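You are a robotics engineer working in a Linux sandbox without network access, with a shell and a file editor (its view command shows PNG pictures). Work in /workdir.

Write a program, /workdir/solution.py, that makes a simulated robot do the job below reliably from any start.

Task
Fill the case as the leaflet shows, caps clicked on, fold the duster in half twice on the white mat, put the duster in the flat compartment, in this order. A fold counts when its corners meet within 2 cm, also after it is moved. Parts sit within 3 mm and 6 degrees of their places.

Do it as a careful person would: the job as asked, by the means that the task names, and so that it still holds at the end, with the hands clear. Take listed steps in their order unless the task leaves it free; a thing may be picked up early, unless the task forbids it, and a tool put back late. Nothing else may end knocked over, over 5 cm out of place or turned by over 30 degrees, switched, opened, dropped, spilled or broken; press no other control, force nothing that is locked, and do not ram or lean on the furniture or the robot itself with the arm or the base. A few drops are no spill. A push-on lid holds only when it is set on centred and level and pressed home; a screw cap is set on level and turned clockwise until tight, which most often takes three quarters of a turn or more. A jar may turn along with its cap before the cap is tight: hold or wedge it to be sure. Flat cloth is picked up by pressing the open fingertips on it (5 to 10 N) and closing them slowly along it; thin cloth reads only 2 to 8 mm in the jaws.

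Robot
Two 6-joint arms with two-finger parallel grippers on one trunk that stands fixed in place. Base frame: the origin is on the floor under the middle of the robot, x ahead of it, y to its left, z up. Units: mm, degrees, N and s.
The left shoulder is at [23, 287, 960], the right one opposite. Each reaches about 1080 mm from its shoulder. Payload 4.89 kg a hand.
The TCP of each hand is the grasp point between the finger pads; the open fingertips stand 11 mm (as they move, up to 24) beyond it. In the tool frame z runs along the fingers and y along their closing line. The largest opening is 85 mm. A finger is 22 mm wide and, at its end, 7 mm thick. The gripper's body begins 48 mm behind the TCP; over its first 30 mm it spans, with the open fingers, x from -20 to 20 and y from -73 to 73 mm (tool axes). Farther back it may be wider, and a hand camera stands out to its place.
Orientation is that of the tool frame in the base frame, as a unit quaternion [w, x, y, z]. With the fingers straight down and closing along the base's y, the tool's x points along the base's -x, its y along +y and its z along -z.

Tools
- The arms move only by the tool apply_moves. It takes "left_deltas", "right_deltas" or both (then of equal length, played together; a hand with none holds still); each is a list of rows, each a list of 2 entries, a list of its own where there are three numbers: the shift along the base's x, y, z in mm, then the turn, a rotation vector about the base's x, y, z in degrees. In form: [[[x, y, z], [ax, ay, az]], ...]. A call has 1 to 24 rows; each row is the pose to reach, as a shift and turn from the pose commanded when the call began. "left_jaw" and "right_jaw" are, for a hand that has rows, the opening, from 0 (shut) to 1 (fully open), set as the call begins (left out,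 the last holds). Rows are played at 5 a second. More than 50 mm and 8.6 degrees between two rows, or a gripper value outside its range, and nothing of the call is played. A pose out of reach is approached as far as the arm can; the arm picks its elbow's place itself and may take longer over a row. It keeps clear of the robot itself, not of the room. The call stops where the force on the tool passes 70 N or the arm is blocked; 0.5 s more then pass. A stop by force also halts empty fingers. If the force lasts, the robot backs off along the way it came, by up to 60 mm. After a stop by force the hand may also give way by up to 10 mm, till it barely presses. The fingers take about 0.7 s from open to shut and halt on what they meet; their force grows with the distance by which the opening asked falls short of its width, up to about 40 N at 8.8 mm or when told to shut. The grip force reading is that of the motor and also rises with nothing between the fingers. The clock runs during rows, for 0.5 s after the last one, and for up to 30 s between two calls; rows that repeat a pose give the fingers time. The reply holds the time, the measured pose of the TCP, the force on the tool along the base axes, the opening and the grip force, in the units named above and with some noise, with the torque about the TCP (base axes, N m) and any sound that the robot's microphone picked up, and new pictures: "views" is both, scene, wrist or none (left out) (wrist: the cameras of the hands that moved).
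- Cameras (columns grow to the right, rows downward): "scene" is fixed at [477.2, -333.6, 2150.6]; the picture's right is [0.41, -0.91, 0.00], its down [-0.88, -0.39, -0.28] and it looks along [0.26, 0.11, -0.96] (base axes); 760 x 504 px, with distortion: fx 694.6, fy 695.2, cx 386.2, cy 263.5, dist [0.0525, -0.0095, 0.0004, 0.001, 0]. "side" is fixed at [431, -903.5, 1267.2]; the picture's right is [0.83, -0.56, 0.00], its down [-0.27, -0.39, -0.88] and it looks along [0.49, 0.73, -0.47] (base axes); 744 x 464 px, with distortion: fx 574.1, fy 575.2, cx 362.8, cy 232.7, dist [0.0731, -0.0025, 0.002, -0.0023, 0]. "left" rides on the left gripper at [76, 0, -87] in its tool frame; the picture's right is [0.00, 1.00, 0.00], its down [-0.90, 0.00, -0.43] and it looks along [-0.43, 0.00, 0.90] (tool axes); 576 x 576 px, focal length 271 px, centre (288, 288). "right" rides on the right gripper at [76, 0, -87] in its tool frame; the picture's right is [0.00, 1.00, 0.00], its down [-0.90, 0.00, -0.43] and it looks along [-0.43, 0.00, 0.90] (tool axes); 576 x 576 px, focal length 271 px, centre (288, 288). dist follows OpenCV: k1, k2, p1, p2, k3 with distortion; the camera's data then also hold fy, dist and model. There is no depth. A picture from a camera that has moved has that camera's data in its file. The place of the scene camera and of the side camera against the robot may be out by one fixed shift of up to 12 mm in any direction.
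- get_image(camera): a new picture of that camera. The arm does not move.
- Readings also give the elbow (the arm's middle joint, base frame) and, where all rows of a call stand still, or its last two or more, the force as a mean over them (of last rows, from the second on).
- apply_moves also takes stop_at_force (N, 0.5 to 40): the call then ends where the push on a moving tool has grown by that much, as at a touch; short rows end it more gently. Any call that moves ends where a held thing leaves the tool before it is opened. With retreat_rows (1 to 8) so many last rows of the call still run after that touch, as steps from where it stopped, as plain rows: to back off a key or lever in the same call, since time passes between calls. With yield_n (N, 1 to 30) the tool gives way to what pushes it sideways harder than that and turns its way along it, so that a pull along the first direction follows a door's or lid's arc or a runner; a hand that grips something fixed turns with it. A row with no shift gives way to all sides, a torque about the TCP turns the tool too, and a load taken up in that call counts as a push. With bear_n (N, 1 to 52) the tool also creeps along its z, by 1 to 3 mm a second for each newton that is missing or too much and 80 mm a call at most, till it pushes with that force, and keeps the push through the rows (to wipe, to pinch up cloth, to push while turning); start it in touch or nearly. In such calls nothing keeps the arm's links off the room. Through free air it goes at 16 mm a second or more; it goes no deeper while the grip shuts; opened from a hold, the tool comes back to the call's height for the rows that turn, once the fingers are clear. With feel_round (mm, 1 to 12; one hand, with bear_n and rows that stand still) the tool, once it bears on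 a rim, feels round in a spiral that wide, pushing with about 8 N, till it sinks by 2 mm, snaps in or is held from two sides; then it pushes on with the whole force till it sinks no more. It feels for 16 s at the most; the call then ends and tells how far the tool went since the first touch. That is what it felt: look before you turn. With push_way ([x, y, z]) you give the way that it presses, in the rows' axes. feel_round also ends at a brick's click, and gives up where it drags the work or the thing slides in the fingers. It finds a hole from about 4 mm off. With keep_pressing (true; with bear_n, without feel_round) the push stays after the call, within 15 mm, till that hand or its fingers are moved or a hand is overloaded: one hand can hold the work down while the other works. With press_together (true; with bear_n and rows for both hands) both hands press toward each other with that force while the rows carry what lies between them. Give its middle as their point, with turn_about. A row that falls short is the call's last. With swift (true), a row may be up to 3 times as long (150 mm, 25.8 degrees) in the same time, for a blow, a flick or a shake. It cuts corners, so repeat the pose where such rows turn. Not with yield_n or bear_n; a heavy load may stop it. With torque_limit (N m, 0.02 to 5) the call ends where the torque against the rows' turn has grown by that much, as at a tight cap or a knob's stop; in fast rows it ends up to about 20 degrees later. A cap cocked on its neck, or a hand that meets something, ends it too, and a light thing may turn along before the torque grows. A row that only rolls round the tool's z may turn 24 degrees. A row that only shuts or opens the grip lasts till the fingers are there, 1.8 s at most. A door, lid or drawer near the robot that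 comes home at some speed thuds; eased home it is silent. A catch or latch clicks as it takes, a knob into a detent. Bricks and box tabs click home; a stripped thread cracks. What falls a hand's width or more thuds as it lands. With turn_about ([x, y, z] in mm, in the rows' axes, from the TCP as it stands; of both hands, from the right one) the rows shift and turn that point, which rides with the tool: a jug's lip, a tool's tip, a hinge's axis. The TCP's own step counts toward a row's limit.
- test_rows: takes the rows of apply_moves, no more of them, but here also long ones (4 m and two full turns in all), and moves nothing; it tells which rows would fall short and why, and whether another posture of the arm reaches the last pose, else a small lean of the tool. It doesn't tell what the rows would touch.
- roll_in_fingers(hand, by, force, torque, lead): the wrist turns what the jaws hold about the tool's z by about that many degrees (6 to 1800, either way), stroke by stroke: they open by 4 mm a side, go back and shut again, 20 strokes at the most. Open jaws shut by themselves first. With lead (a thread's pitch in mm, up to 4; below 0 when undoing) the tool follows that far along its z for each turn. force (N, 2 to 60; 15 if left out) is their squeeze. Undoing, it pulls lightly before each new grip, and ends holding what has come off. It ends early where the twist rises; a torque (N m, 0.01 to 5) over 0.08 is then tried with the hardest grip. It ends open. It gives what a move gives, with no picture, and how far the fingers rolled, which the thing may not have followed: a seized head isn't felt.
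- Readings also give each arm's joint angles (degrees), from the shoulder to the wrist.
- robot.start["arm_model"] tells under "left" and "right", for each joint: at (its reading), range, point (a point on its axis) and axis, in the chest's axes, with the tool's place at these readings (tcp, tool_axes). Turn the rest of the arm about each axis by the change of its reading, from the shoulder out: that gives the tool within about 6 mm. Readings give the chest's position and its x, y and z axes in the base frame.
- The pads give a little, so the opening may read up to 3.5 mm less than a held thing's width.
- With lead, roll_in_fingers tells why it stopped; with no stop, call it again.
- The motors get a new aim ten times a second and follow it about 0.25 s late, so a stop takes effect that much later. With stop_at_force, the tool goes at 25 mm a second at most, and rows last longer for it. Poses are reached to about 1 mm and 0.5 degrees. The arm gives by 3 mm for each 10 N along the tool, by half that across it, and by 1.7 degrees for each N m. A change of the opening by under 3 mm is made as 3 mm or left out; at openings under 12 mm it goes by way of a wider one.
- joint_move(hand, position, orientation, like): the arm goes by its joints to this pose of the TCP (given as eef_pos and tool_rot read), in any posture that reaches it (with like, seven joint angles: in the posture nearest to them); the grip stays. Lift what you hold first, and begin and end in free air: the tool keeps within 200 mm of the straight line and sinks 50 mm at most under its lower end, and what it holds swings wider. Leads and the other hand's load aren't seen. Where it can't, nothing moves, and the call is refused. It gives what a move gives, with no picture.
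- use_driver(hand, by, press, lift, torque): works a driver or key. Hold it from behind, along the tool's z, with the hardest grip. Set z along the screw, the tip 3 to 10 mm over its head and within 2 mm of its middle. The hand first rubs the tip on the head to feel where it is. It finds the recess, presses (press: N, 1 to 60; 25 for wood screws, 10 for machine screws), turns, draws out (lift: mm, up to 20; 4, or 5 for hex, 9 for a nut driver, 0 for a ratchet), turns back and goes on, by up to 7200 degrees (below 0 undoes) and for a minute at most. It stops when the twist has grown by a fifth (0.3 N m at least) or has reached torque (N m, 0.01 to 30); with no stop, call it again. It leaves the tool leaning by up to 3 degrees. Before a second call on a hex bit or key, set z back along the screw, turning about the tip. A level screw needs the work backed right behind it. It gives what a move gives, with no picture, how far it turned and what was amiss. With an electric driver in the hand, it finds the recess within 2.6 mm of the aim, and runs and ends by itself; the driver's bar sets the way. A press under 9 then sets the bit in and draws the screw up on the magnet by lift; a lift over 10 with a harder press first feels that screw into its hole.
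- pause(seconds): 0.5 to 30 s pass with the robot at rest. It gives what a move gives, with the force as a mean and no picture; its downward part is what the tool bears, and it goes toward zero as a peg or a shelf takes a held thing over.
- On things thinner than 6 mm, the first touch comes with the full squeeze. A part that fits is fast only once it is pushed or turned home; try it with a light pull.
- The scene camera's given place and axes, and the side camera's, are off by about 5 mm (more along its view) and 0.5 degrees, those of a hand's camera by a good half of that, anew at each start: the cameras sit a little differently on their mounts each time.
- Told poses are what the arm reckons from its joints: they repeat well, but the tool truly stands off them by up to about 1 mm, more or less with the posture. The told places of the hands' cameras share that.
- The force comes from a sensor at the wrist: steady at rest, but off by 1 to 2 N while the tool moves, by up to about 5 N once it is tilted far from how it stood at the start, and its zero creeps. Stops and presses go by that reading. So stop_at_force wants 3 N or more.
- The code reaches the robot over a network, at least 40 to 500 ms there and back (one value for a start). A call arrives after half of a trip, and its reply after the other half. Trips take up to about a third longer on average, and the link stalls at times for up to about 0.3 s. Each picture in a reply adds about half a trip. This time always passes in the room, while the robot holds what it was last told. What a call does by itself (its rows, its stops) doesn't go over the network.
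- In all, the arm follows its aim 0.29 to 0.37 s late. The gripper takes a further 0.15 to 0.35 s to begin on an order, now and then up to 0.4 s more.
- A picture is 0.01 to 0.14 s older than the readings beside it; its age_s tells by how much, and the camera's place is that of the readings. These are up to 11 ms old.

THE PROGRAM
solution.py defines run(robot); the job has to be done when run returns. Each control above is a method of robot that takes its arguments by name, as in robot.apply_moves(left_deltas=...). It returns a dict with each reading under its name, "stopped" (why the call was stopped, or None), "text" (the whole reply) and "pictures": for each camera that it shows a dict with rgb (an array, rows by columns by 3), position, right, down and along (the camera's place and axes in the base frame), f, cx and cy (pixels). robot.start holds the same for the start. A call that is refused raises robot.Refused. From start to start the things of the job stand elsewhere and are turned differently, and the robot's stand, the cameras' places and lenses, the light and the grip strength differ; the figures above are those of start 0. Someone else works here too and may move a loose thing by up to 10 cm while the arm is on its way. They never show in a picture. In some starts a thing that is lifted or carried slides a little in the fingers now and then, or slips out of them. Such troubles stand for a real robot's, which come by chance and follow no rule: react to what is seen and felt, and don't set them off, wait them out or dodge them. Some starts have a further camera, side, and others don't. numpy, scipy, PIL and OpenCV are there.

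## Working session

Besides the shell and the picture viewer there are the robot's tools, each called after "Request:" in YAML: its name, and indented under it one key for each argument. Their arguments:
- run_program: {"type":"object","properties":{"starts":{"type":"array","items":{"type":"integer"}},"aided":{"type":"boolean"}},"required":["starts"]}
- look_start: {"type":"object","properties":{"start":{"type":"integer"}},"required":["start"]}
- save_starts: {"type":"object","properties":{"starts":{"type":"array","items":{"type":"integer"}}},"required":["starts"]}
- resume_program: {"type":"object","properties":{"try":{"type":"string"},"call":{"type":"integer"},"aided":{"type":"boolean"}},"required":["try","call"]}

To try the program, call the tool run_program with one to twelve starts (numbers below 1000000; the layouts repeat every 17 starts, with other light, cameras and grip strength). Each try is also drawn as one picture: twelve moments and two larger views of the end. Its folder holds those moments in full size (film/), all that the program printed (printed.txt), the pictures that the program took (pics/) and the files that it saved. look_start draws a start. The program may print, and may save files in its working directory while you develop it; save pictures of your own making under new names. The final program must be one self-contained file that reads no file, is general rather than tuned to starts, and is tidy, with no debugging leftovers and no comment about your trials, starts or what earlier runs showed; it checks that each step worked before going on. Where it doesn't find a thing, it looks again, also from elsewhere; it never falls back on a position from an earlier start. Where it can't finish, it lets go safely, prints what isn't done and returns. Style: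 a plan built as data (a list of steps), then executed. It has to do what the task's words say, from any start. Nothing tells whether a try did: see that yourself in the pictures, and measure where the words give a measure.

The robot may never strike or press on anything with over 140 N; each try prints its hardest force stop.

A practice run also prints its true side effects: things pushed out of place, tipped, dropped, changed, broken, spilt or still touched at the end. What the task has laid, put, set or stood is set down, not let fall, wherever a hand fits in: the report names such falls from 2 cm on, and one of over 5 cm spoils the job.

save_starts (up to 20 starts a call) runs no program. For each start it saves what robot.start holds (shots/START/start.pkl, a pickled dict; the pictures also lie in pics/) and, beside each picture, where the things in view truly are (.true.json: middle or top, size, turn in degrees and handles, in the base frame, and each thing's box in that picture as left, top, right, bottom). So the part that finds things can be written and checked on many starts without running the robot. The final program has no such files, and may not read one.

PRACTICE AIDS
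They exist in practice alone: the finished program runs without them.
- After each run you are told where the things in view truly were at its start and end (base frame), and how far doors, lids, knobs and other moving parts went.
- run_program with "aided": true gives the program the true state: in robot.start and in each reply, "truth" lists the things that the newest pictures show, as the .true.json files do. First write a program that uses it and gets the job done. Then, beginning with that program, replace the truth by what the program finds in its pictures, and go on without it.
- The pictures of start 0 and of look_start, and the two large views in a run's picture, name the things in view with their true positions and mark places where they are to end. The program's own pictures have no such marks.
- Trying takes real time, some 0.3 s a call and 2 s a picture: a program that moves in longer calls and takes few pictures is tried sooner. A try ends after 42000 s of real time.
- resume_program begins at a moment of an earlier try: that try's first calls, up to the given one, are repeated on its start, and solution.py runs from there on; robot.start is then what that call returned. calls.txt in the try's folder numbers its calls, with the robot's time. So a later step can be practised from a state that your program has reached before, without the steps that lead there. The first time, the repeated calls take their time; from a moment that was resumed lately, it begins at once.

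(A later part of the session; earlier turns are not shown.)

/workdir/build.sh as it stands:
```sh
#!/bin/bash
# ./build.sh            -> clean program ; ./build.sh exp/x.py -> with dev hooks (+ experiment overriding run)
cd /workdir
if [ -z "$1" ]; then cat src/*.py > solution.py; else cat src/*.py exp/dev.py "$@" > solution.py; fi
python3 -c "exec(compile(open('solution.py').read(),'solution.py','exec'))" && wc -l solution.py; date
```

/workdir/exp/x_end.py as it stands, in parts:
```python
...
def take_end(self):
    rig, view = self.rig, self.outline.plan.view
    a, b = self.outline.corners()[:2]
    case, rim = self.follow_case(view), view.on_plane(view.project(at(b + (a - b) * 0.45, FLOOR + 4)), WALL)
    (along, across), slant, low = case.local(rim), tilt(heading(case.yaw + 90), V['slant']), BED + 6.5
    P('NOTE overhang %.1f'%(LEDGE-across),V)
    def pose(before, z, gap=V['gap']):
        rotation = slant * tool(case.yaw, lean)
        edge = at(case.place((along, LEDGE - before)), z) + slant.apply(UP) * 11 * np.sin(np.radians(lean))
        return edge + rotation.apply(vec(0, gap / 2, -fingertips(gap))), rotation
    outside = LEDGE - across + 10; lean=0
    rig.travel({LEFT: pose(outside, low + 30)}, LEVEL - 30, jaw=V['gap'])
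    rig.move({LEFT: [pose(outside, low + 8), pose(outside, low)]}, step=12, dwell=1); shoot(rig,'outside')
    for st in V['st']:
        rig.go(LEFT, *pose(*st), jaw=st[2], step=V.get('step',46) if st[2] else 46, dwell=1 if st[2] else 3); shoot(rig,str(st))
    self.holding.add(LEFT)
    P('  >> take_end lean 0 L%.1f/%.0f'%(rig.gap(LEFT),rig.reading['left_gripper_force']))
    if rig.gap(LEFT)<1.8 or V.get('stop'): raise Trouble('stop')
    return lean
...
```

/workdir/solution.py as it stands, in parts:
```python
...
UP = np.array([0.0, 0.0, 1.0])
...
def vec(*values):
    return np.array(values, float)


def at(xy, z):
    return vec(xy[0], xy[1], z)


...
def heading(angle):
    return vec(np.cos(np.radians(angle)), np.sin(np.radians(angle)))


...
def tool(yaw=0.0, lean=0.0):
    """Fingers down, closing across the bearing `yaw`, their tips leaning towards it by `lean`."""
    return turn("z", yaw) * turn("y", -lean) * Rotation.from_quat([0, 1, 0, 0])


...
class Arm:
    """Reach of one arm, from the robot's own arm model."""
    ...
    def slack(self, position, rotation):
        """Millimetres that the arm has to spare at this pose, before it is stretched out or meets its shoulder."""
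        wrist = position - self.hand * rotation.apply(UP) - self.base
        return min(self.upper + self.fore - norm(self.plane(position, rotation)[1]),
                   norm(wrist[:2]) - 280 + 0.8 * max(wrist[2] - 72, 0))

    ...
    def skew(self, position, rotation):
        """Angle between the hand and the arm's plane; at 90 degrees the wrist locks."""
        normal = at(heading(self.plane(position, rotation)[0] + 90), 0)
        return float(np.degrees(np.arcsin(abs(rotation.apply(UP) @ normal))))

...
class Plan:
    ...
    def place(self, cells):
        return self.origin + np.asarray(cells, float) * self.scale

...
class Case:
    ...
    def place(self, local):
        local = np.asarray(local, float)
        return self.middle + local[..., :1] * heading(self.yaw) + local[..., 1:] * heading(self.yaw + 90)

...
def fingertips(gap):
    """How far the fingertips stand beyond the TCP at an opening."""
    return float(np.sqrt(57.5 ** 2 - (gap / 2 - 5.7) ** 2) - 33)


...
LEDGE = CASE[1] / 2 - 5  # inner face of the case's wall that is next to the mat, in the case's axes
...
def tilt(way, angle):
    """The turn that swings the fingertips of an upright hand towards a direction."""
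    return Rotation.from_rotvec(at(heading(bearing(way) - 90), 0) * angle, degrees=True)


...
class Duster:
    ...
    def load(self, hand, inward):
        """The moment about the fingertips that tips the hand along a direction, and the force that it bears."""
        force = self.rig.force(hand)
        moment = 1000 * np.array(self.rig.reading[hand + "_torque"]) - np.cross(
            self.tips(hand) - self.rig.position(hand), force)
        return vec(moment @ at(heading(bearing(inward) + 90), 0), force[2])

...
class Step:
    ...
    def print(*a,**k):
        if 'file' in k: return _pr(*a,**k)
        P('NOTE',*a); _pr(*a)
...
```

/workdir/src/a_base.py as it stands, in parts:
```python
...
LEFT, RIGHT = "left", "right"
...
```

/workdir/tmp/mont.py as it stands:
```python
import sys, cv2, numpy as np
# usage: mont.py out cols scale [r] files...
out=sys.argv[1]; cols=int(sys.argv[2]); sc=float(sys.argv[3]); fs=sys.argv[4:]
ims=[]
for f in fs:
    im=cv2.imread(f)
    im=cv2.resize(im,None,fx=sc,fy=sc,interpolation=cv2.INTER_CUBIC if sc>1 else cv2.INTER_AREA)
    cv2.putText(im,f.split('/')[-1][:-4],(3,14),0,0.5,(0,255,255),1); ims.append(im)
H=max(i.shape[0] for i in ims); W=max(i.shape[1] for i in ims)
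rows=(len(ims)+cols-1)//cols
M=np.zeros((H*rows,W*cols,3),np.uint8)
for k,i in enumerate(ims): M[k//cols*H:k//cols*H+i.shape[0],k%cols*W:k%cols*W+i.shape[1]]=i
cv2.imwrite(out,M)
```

```bash
cd /workdir && cat > tmp/slant.py <<'EOF'
import pickle,json,glob
exec(open('/workdir/solution.py').read().split('# =======')[0])
for k in range(17):
    st=pickle.load(open('/workdir/shots/%d/start.pkl'%k,'rb')); T=json.load(open(glob.glob('/workdir/shots/%d/pics/*scene.true.json'%k)[0]))
    T=T if isinstance(T,list) else T.get('things',T)
    c=[t for t in T if t['name']=='eyepiece case'][0]; case=Case(c['centre'][:2],c['yaw']+90)
    arm=Arm(st['arm_model']['left'],np.array(st['chest position'],float)); out=[]
    for S in (45,50,55):
        slant=tilt(heading(case.yaw+90),S)
        for lean in range(0,70,2):
            rot=slant*tool(case.yaw,lean); edge=at(case.place((-82,LEDGE-31)),781.5)+slant.apply(UP)*11*np.sin(np.radians(lean))
            p=edge+rot.apply(vec(0,22,-fingertips(44)))
            if arm.slack(p,rot)>12: break
        out.append((lean,round(arm.skew(p,rot))))
    print(k,case.middle.round(),round(case.yaw),out)
EOF
python3 tmp/slant.py
```

```text
0 [ 882. -169.] -6 [(24, 50), (26, 55), (30, 60)]
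1 [679. -10.] 2 [(0, 34), (0, 37), (0, 40)]
2 [764. -46.] -3 [(0, 38), (0, 41), (0, 44)]
3 [ 439. -255.] -1 [(0, 21), (0, 23), (0, 24)]
4 [683.   6.] -1 [(0, 37), (0, 40), (0, 42)]
5 [706.   8.] -1 [(0, 37), (0, 40), (0, 43)]
6 [ 574. -151.] 0 [(0, 28), (0, 30), (0, 32)]
7 [709.  -2.] -3 [(0, 38), (0, 41), (0, 44)]
8 [778.  -8.] -8 [(0, 41), (0, 45), (0, 48)]
9 [ 778. -107.] 0 [(2, 36), (6, 41), (10, 47)]
10 [ 785. -162.] 0 [(14, 42), (18, 48), (20, 52)]
11 [770.   9.] 1 [(0, 37), (0, 40), (0, 43)]
12 [ 762. -102.] 5 [(2, 33), (6, 39), (12, 45)]
13 [692.  -5.] -7 [(0, 39), (0, 43), (0, 46)]
14 [770.   2.] -3 [(0, 39), (0, 42), (0, 45)]
15 [ 775. -100.] -2 [(0, 36), (2, 40), (6, 46)]
16 [ 678. -105.] 1 [(0, 32), (0, 34), (0, 37)]
```

```bash
cd /workdir && python3 - <<'EOF'
p='exp/x_end.py'; s=open(p).read()
s=s.replace("outside = LEDGE - across + 10; lean=0\n","outside = LEDGE - across + 10\n    for lean in range(0, 40, 2):\n        if rig.arms[LEFT].slack(*pose(outside, low + 30)) > 12: break\n")
s=s.replace("take_end lean 0 L%.1f/%.0f'%(","take_end lean %d L%.1f/%.0f'%(lean,")
open(p,'w').write(s)
EOF
cat > tmp/last.sh <<'EOF'
cd /workdir; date; R=$(ls -dt runs/* | head -1); echo $R; sed 's/ t=[0-9]* r=[0-9]*//' $R/log.txt | grep -v "get_image" | sed -n '/NOTE overhang/,$p' | sed 's/r\[.*g8[0-9.]*\/0 //' | cut -c1-190 | head -${1:-40}; python3 tmp/mont.py tmp/m.png 4 0.8 $R/p[0-9]*.png $(ls $R/o*.png | tail -n +2)
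EOF
./build.sh exp/x_end.py
```

```text
1889 solution.py
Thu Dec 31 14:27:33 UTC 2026
```

Request:
resume_program:
  try: "059_start26"
  call: 124
  aided: true

```text
start 26: the program ran to its end; ended at 281 s after 18 calls; force stops 0; side effects: none; picture: runs/061_start26/film.png
truly, at the start (base frame, mm): eyepiece case middle [778.0, -107.0, 752.0], turned -90.0 degrees; red eyepiece middle [643.0, -353.0, 771.0], turned -162.0 degrees; yellow eyepiece middle [746.0, -294.0, 771.0], turned 19.0 degrees; blue eyepiece middle [684.0, -515.0, 771.0], turned -82.0 degrees; brass extender tube middle [712.0, -406.0, 779.0], turned 133.0 degrees; lens fluid bottle middle [645.0, -262.0, 780.0], turned 43.0 degrees; orange dust blower middle [842.0, -304.0, 791.0], turned 114.0 degrees; white eye cap middle [853.0, -410.0, 747.0], turned -128.0 degrees; white eye cap middle [747.0, -527.0, 747.0], turned -79.0 degrees; white eye cap middle [827.0, -480.0, 747.0], turned 3.0 degrees; green tube cap middle [572.0, -299.0, 747.0], turned -48.0 degrees; teal bottle cap middle [585.0, -396.0, 747.0], turned -65.0 degrees; duster middle [761.0, 246.0, 763.0], its own corners [[758.0, 330.0, 743.0], [792.0, 251.0, 743.0], [798.0, 130.0, 743.0], [719.0, 229.0, 742.0]], 19% lying open; white mat top [740.0, 200.0, 742.0], turned -90.0 degrees; flat compartment top [712.0, -107.0, 745.0], turned -90.0 degrees
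truly, at the end (base frame, mm): eyepiece case middle [778.0, -107.0, 752.0], turned -90.0 degrees; red eyepiece middle [643.0, -353.0, 771.0], turned -162.0 degrees; yellow eyepiece middle [746.0, -294.0, 771.0], turned 19.0 degrees; blue eyepiece middle [684.0, -515.0, 771.0], turned -82.0 degrees; brass extender tube middle [712.0, -406.0, 779.0], turned 133.0 degrees; lens fluid bottle middle [645.0, -262.0, 780.0], turned 43.0 degrees; orange dust blower middle [842.0, -304.0, 791.0], turned 114.0 degrees; white eye cap middle [853.0, -410.0, 747.0], turned -128.0 degrees; white eye cap middle [747.0, -527.0, 747.0], turned -79.0 degrees; white eye cap middle [827.0, -480.0, 747.0], turned 3.0 degrees; green tube cap middle [572.0, -299.0, 747.0], turned -48.0 degrees; teal bottle cap middle [585.0, -396.0, 747.0], turned -65.0 degrees; duster middle [698.0, 176.0, 746.0], its own corners [[760.0, 235.0, 745.0], [768.0, 242.0, 747.0], [761.0, 246.0, 753.0], [759.0, 232.0, 743.0]], 26% lying open; white mat top [740.0, 200.0, 742.0], turned -90.0 degrees; flat compartment top [712.0, -107.0, 745.0], turned -90.0 degrees; eyepiece leaflet middle [1084.0, -104.0, 873.0], turned -96.0 degrees
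```

```bash
bash /workdir/tmp/last.sh
```

```text
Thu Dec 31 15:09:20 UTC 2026
runs/061_start26
NOTE overhang 18.6 {'slant': 55, 'gap': 44, 'st': [(13, 751.5, 44), (3.5, 765.5, 0)], 'step': 7}
#5 quarter/take_end  l[693.3 -47.1 813.1] F[ 1 -1  2] g44.0/0 [[759,235,748],[761,-32,764],[755,-37,758],[759,232,743]] 0.51 z768 
#6 quarter/take_end  l[693.  -47.5 783.4] F[ 1 -1  2] g44.0/0 [[759,235,748],[761,-32,764],[755,-37,758],[759,232,743]] 0.51 z768 
#8 quarter/take_end  l[693.2 -31.6 782.6] F[ 1 -1  2] g44.0/0 [[759,235,748],[762,-31,766],[755,-36,760],[759,232,743]] 0.51 z768 
#10 quarter/take_end  l[692.3 -37.5 781.2] F[ 1 -1  5] g2.4/29 [[759,235,748],[759,-35,764],[750,-29,746],[759,232,743]] 0.50 z778 
  >> take_end lean 8 L2.4/29
#12 quarter/carry  l[702.2 246.1 769.5] F[1 1 0] g2.4/29 [[760,235,746],[767,242,747],[754,217,774],[759,232,743]] 0.25 z778 
#13 quarter  l[701.9 239.4 776.6] F[ 1  1 -2] g20.4/0 [[759,235,747],[767,242,748],[760,243,760],[759,232,743]] 0.26 z771 
#14 quarter  l[702.  275.5 784.6] F[ 2  1 -2] g20.4/0 [[760,235,745],[768,242,747],[761,246,753],[759,232,743]] 0.26 z760 
#15 quarter/let_go  l[702.  275.5 784.5] F[ 1  1 -2] g24.4/0 [[760,235,745],[768,242,747],[761,246,753],[759,232,743]] 0.26 z760 
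#16 quarter/let_go  l[701.8 275.5 843.9] F[ 2  0 -1] g24.4/0 [[760,235,745],[768,242,747],[761,246,753],[759,232,743]] 0.26 z760 
#17 even_up/look  l[746.6 168.5 894.4] F[-1  0  0] g85.3/0 [[760,235,745],[768,242,747],[761,246,753],[759,232,743]] 0.26 z760 
OUTLINE o018 cover 0.253 whole True ear 11 
  QUAD sides [135, 132, 136, 141] gaps [2, 0, 1, 5] TRUE d [4, 10, 11, 14, 14, 17] [[-5,-6,3],[3,1,5],[-4,5,11],[-6,-9,1]]
  >> shortfall 11
  >> misfit 6.5
```

View /workdir/tmp/m.png

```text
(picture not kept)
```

```bash
cd /workdir && echo "dict(slant=55,gap=44,st=[(13,751.5,44),(13,764,44),(8,760,28),(3.5,765.5,0)],step=7,short=22)" > exp/variant.txt
```

```text
(no output)
```

Request:
resume_program:
  try: "059_start26"
  call: 124
  aided: true

```text
start 26: the program ran to its end; ended at 270 s after 15 calls; force stops 0; side effects: lens cloth is still touched; picture: runs/062_start26/film.png
truly, at the start (base frame, mm): eyepiece case middle [778.0, -107.0, 752.0], turned -90.0 degrees; red eyepiece middle [643.0, -353.0, 771.0], turned -162.0 degrees; yellow eyepiece middle [746.0, -294.0, 771.0], turned 19.0 degrees; blue eyepiece middle [684.0, -515.0, 771.0], turned -82.0 degrees; brass extender tube middle [712.0, -406.0, 779.0], turned 133.0 degrees; lens fluid bottle middle [645.0, -262.0, 780.0], turned 43.0 degrees; orange dust blower middle [842.0, -304.0, 791.0], turned 114.0 degrees; white eye cap middle [853.0, -410.0, 747.0], turned -128.0 degrees; white eye cap middle [747.0, -527.0, 747.0], turned -79.0 degrees; white eye cap middle [827.0, -480.0, 747.0], turned 3.0 degrees; green tube cap middle [572.0, -299.0, 747.0], turned -48.0 degrees; teal bottle cap middle [585.0, -396.0, 747.0], turned -65.0 degrees; duster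 middle [761.0, 246.0, 763.0], its own corners [[758.0, 330.0, 743.0], [792.0, 251.0, 743.0], [798.0, 130.0, 743.0], [719.0, 229.0, 742.0]], 19% lying open; white mat top [740.0, 200.0, 742.0], turned -90.0 degrees; flat compartment top [712.0, -107.0, 745.0], turned -90.0 degrees
truly, at the end (base frame, mm): eyepiece case middle [778.0, -107.0, 752.0], turned -90.0 degrees; red eyepiece middle [643.0, -353.0, 771.0], turned -162.0 degrees; yellow eyepiece middle [746.0, -294.0, 771.0], turned 19.0 degrees; blue eyepiece middle [684.0, -515.0, 771.0], turned -82.0 degrees; brass extender tube middle [712.0, -406.0, 779.0], turned 133.0 degrees; lens fluid bottle middle [645.0, -262.0, 780.0], turned 43.0 degrees; orange dust blower middle [842.0, -304.0, 791.0], turned 114.0 degrees; white eye cap middle [853.0, -410.0, 747.0], turned -128.0 degrees; white eye cap middle [747.0, -527.0, 747.0], turned -79.0 degrees; white eye cap middle [827.0, -480.0, 747.0], turned 3.0 degrees; green tube cap middle [572.0, -299.0, 747.0], turned -48.0 degrees; teal bottle cap middle [585.0, -396.0, 747.0], turned -65.0 degrees; duster middle [696.0, 97.0, 747.0], its own corners [[759.0, 235.0, 748.0], [761.0, -30.0, 769.0], [755.0, -36.0, 764.0], [759.0, 232.0, 743.0]], 50% lying open; white mat top [740.0, 200.0, 742.0], turned -90.0 degrees; flat compartment top [712.0, -107.0, 745.0], turned -90.0 degrees; eyepiece leaflet middle [1084.0, -104.0, 873.0], turned -96.0 degrees
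stop
```

```bash
bash /workdir/tmp/last.sh
```

```text
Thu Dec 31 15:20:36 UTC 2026
runs/062_start26
NOTE overhang 18.5 {'slant': 55, 'gap': 44, 'st': [(13, 751.5, 44), (13, 764, 44), (8, 760, 28), (3.5, 765.5, 0)], 'step': 7, 'short': 22}
#5 t2/take_end  l[693.3 -47.4 813.3] F[ 1 -1  2] g44.0/0 [[759,235,748],[761,-32,764],[755,-37,758],[759,232,743]] 0.51 z768 
#6 t2/take_end  l[693.2 -47.2 783.2] F[ 1 -1  2] g44.0/0 [[759,235,748],[761,-32,764],[755,-37,758],[759,232,743]] 0.51 z768 
#8 t2/take_end  l[693.  -32.1 783.1] F[ 1 -1  2] g44.0/0 [[759,235,748],[761,-33,763],[755,-36,755],[759,232,743]] 0.51 z768 
#10 t2/take_end  l[692.9 -32.2 795.1] F[ 1 -1  2] g44.0/0 [[759,235,748],[762,-31,767],[756,-37,762],[759,232,743]] 0.51 z772 
#12 t2/take_end  l[693.6 -32.8 786.3] F[ 1 -1  2] g28.0/0 [[759,235,748],[761,-31,767],[756,-36,761],[759,232,743]] 0.51 z772 
#14 t2/take_end  l[692.4 -36.6 779.9] F[ 1 -1  2] g1.5/29 [[759,235,748],[761,-30,769],[755,-36,764],[759,232,743]] 0.50 z774 
  >> take_end lean 8 L1.5/29
NOTE stop
```

View /workdir/tmp/m.png

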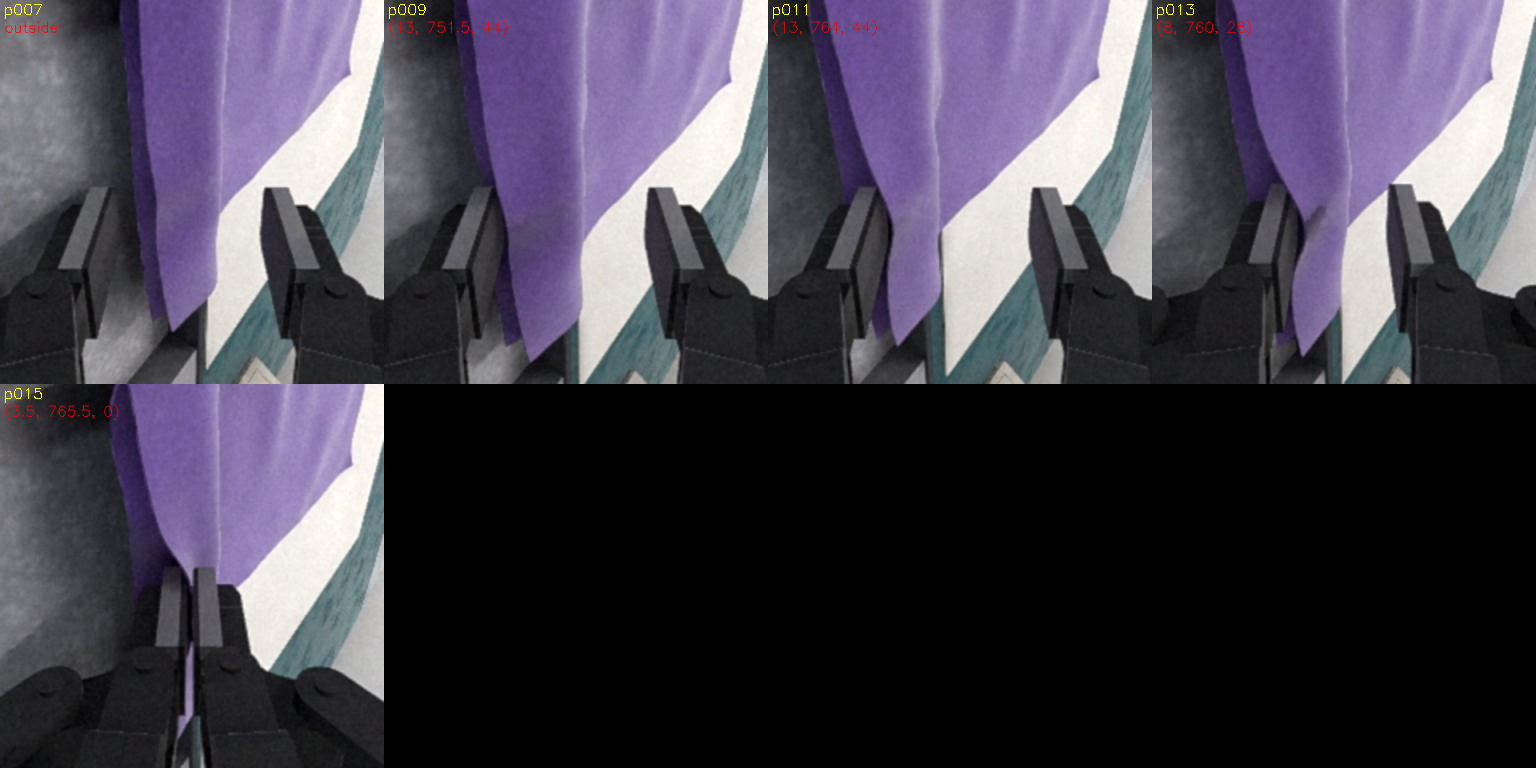

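```bash
cd /workdir && grep -n "^OVERHANG" exp/old6_g_duster.py exp/old5_g_duster.py; echo "dict(slant=55,gap=44,st=[(13,751,44),(3.5,765.5,0)],step=7,short=28,stow=1)" > exp/variant.txt
```

```text
exp/old6_g_duster.py:13:OVERHANG = 14.0  # of that end over the wall
exp/old5_g_duster.py:13:OVERHANG = 15.0
```

Request:
resume_program:
  try: "059_start26"
  call: 124
  aided: true

```text
start 26: the program ran to its end; ended at 331 s after 51 calls; force stops 0; side effects: none; picture: runs/063_start26/film.png
truly, at the start (base frame, mm): eyepiece case middle [778.0, -107.0, 752.0], turned -90.0 degrees; red eyepiece middle [643.0, -353.0, 771.0], turned -162.0 degrees; yellow eyepiece middle [746.0, -294.0, 771.0], turned 19.0 degrees; blue eyepiece middle [684.0, -515.0, 771.0], turned -82.0 degrees; brass extender tube middle [712.0, -406.0, 779.0], turned 133.0 degrees; lens fluid bottle middle [645.0, -262.0, 780.0], turned 43.0 degrees; orange dust blower middle [842.0, -304.0, 791.0], turned 114.0 degrees; white eye cap middle [853.0, -410.0, 747.0], turned -128.0 degrees; white eye cap middle [747.0, -527.0, 747.0], turned -79.0 degrees; white eye cap middle [827.0, -480.0, 747.0], turned 3.0 degrees; green tube cap middle [572.0, -299.0, 747.0], turned -48.0 degrees; teal bottle cap middle [585.0, -396.0, 747.0], turned -65.0 degrees; duster middle [761.0, 246.0, 763.0], its own corners [[758.0, 330.0, 743.0], [792.0, 251.0, 743.0], [798.0, 130.0, 743.0], [719.0, 229.0, 742.0]], 19% lying open; white mat top [740.0, 200.0, 742.0], turned -90.0 degrees; flat compartment top [712.0, -107.0, 745.0], turned -90.0 degrees
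truly, at the end (base frame, mm): eyepiece case middle [778.0, -107.0, 752.0], turned -90.0 degrees; red eyepiece middle [643.0, -353.0, 771.0], turned -162.0 degrees; yellow eyepiece middle [746.0, -294.0, 771.0], turned 19.0 degrees; blue eyepiece middle [684.0, -515.0, 771.0], turned -82.0 degrees; brass extender tube middle [712.0, -406.0, 779.0], turned 133.0 degrees; lens fluid bottle middle [645.0, -262.0, 780.0], turned 43.0 degrees; orange dust blower middle [842.0, -304.0, 791.0], turned 114.0 degrees; white eye cap middle [853.0, -410.0, 747.0], turned -128.0 degrees; white eye cap middle [747.0, -527.0, 747.0], turned -79.0 degrees; white eye cap middle [827.0, -480.0, 747.0], turned 3.0 degrees; green tube cap middle [572.0, -299.0, 747.0], turned -48.0 degrees; teal bottle cap middle [585.0, -396.0, 747.0], turned -65.0 degrees; duster middle [703.0, -105.0, 749.0], its own corners [[765.0, -36.0, 751.0], [771.0, -60.0, 748.0], [755.0, -29.0, 750.0], [767.0, -37.0, 746.0]], 25% lying open; white mat top [740.0, 200.0, 742.0], turned -90.0 degrees; flat compartment top [712.0, -107.0, 745.0], turned -90.0 degrees; eyepiece leaflet middle [1084.0, -104.0, 873.0], turned -96.0 degrees
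```

```bash
bash /workdir/tmp/last.sh 70
```

```text
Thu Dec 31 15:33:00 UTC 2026
runs/063_start26
NOTE overhang 18.5 {'slant': 55, 'gap': 44, 'st': [(13, 751, 44), (3.5, 765.5, 0)], 'step': 7, 'short': 28, 'stow': 1}
#5 t2/take_end  l[694.  -46.9 813.5] F[ 1 -2  2] g44.0/0 [[759,235,748],[761,-32,764],[755,-37,758],[759,232,743]] 0.51 z768 
#6 t2/take_end  l[693.3 -47.3 782.7] F[1 0 2] g44.0/0 [[759,235,748],[761,-32,764],[755,-37,758],[759,232,743]] 0.51 z768 
#8 t2/take_end  l[693.2 -32.  782.2] F[ 1 -1  2] g44.0/0 [[759,235,748],[762,-31,766],[755,-36,760],[759,232,743]] 0.51 z768 
#10 t2/take_end  l[692.2 -36.8 781.5] F[ 1 -1  5] g2.4/29 [[759,235,748],[760,-34,765],[750,-30,747],[759,232,743]] 0.50 z778 
  >> take_end lean 8 L2.4/29
#12 quarter/carry  l[701.7 218.4 768.9] F[ 1  1 -1] g2.4/29 [[759,235,748],[765,216,746],[753,189,772],[759,232,743]] 0.27 z779 
#13 quarter  l[701.9 211.1 776. ] F[ 2  1 -1] g20.4/0 [[759,235,748],[766,216,746],[760,216,758],[759,232,743]] 0.27 z771 
#14 quarter  l[701.6 246.9 783.8] F[ 1  1 -2] g20.4/0 [[759,235,748],[767,215,745],[760,218,754],[759,232,743]] 0.27 z761 
#15 quarter/let_go  l[701.5 247.4 783.7] F[ 2  0 -2] g24.4/0 [[759,235,748],[767,215,745],[760,218,754],[759,232,743]] 0.27 z761 
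#16 quarter/let_go  l[701.4 247.4 843.9] F[ 2  1 -1] g24.4/0 [[759,235,748],[767,215,745],[760,218,754],[759,232,743]] 0.27 z761 
#17 even_up/look  l[746.6 140.5 893.7] F[-1  1  0] g85.3/0 [[759,235,748],[767,215,745],[760,218,754],[759,232,743]] 0.27 z761 
OUTLINE o018 cover 0.249 whole True ear 11 
  QUAD sides [134, 137, 135, 132] gaps [1, 0, 5, 2] TRUE d [6, 12, 18, 18, 19, 22] [[-4,4,6],[4,-16,3],[-3,-13,12],[-4,1,1]]
  >> shortfall 33
  >> misfit 4.7
===== stroke [4]
#19 even_up/stroke  l[695.6 163.  800.5] F[-1  0  0] g20.0/0 [[759,235,748],[767,215,745],[760,218,754],[759,232,743]] 0.27 z761 
#20 even_up/stroke  l[695.4 163.  774.2] F[0 0 0] g20.0/0 [[759,235,748],[767,215,745],[760,218,754],[759,232,743]] 0.27 z761 
#21 stroke/bear  l[695.6 163.1 769.9] F[0 0 0] g20.0/0 [[759,235,748],[767,215,745],[760,218,754],[759,232,743]] 0.27 z761 
#22 stroke/bear  l[695.5 194.2 768.2] F[ 0 -1  2] g20.0/0 [[759,236,747],[768,223,745],[761,241,753],[759,232,743]] 0.24 z768 
#23 even_up/stroke  l[695.5 193.9 836.6] F[-1  0  0] g20.4/0 [[759,236,747],[768,223,744],[760,240,753],[759,232,743]] 0.25 z767 
#24 even_up/look  l[746.4 140.9 893.8] F[-1  0  0] g85.3/0 [[759,236,747],[768,223,744],[760,240,753],[759,232,743]] 0.25 z767 
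OUTLINE o025 cover 0.243 whole True ear 12 
  QUAD sides [138, 127, 134, 134] gaps [1, 1, 2, 7] TRUE d [6, 7, 13, 13, 16, 21] [[-3,1,5],[6,-12,2],[-2,5,11],[-3,-3,1]]
  >> shortfall 16
  >> misfit 7.8
===== stroke [4]
#26 even_up/stroke  l[695.3 171.7 800.5] F[0 1 0] g20.4/0 [[759,236,747],[768,223,744],[760,240,753],[759,232,743]] 0.25 z767 
#27 even_up/stroke  l[695.  171.1 774.2] F[0 0 1] g20.4/0 [[759,236,747],[768,223,744],[760,240,753],[759,232,743]] 0.25 z767 
#28 stroke/bear  l[694.8 171.2 768.6] F[0 1 0] g20.4/0 [[759,236,747],[768,223,744],[760,240,753],[759,232,743]] 0.24 z767 
#29 stroke/bear  l[695.6 183.4 768.2] F[-1 -2  4] g20.4/0 [[760,236,744],[768,224,744],[757,254,745],[759,232,743]] 0.26 z767 
#30 even_up/stroke  l[695.3 184.8 836.1] F[-1  0  0] g20.4/0 [[760,236,746],[768,223,745],[758,244,751],[759,232,743]] 0.25 z767 
#31 even_up/look  l[746.3 140.4 892.9] F[0 0 0] g84.8/0 [[760,236,746],[768,223,745],[758,244,751],[759,232,743]] 0.25 z767 
OUTLINE o032 cover 0.245 whole True ear 14 
  QUAD sides [139, 131, 133, 133] gaps [1, 1, 3, 6] TRUE d [5, 10, 13, 14, 15, 24] [[-1,-5,4],[7,-18,3],[-3,3,9],[-2,-9,1]]
  >> shortfall 7
  >> misfit 6.3
===== stow []
#33 stow/follow_case  l[ 789.7 -106.8  928.7] F[0 1 1] g84.8/0 [[760,236,746],[768,223,745],[758,244,751],[759,232,743]] 0.25 z767 
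  >> follow_case (array([ 776.7, -107.1]), -0.4)
#35 take_fold/set_down  l[696.1 109.1 804.9] F[0 0 0] g44.0/0 [[760,236,746],[768,223,745],[758,244,751],[759,232,743]] 0.25 z767 
#36 take_fold/set_down  l[695.2 108.1 771.8] F[-1  0  1] g44.0/1 [[760,236,746],[768,223,744],[758,246,749],[759,232,743]] 0.25 z768 
#37 set_down/bear  l[695.6 109.1 764.7] F[0 0 6] g44.4/0 [[760,236,745],[768,223,744],[758,248,746],[759,232,743]] 0.25 z768 
#38 take_fold/bear  l[695.4 111.8 765.6] F[ 0 -1  6] g36.8/1 [[759,236,746],[768,223,744],[757,248,747],[759,232,743]] 0.25 z767 
#39 take_fold/bear  l[695.6 116.4 766.3] F[-1 -1  9] g28.0/0 [[760,236,746],[768,223,744],[757,248,746],[759,232,743]] 0.24 z768 
#40 take_fold/bear  l[695.5 119.6 766.6] F[-2 -2  9] g20.4/1 [[760,236,746],[768,223,744],[757,248,746],[759,232,743]] 0.24 z770 
#41 take_fold/bear  l[694.6 121.9 767.1] F[-1 -4 11] g10.4/1 [[759,236,747],[764,222,745],[753,247,748],[759,232,743]] 0.24 z765 
#42 take_fold/bear  l[694.2 126.7 767.1] F[-5 -4 12] g3.2/23 [[759,237,746],[764,223,745],[752,249,746],[759,232,743]] 0.23 z763 
#43 take_fold/bear  l[694.9 128.7 767.1] F[-5 -5 11] g2.8/29 [[758,238,746],[764,225,745],[751,251,746],[759,232,743]] 0.23 z762 
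#44 take_fold/carry  l[696.3 128.  773.5] F[0 1 0] g2.8/29 [[758,238,747],[764,224,744],[751,251,748],[759,232,743]] 0.23 z765 
  >> take_fold True D23 L2.8/29
#45 stow/carry  l[ 702.8 -156.6  779.2] F[-1  1  0] g2.8/29 [[765,-36,751],[771,-60,748],[755,-29,750],[767,-37,746]] 0.24 z774 
#46 stow/let_go  l[ 702.8 -156.5  779. ] F[-1  1  0] g13.6/0 [[765,-36,751],[771,-60,748],[755,-29,750],[767,-37,746]] 0.25 z768 
#47 stow/let_go  l[ 703.2 -156.9  838.3] F[ 0  0 -1] g13.6/0 [[765,-36,751],[771,-60,748],[755,-29,750],[767,-37,746]] 0.25 z768 
#48 even_up/look  l[ 761.6 -106.   893.7] F[-1  0 -1] g85.3/0 [[765,-36,751],[771,-60,748],[755,-29,750],[767,-37,746]] 0.25 z768 
OUTLINE o049 cover 0.240 whole True ear 11 
  QUAD sides [136, 132, 133, 130] gaps [3, 3, 6, 0] TRUE d [5, 12, 15, 23, 25, 35] [[-1,-3,9],[5,-27,6],[-11,4,8],[1,-4,4]]
  >> shortfall 0
  >> misfit 5.7
#50 stow/follow_case  l[ 790.2 -107.6  929.1] F[0 0 0] g85.3/0 [[765,-36,751],[771,-60,748],[755,-29,750],[767,-37,746]] 0.25 z768 
  >> follow_case (array([ 776.9, -107. ]), -0.5)
```

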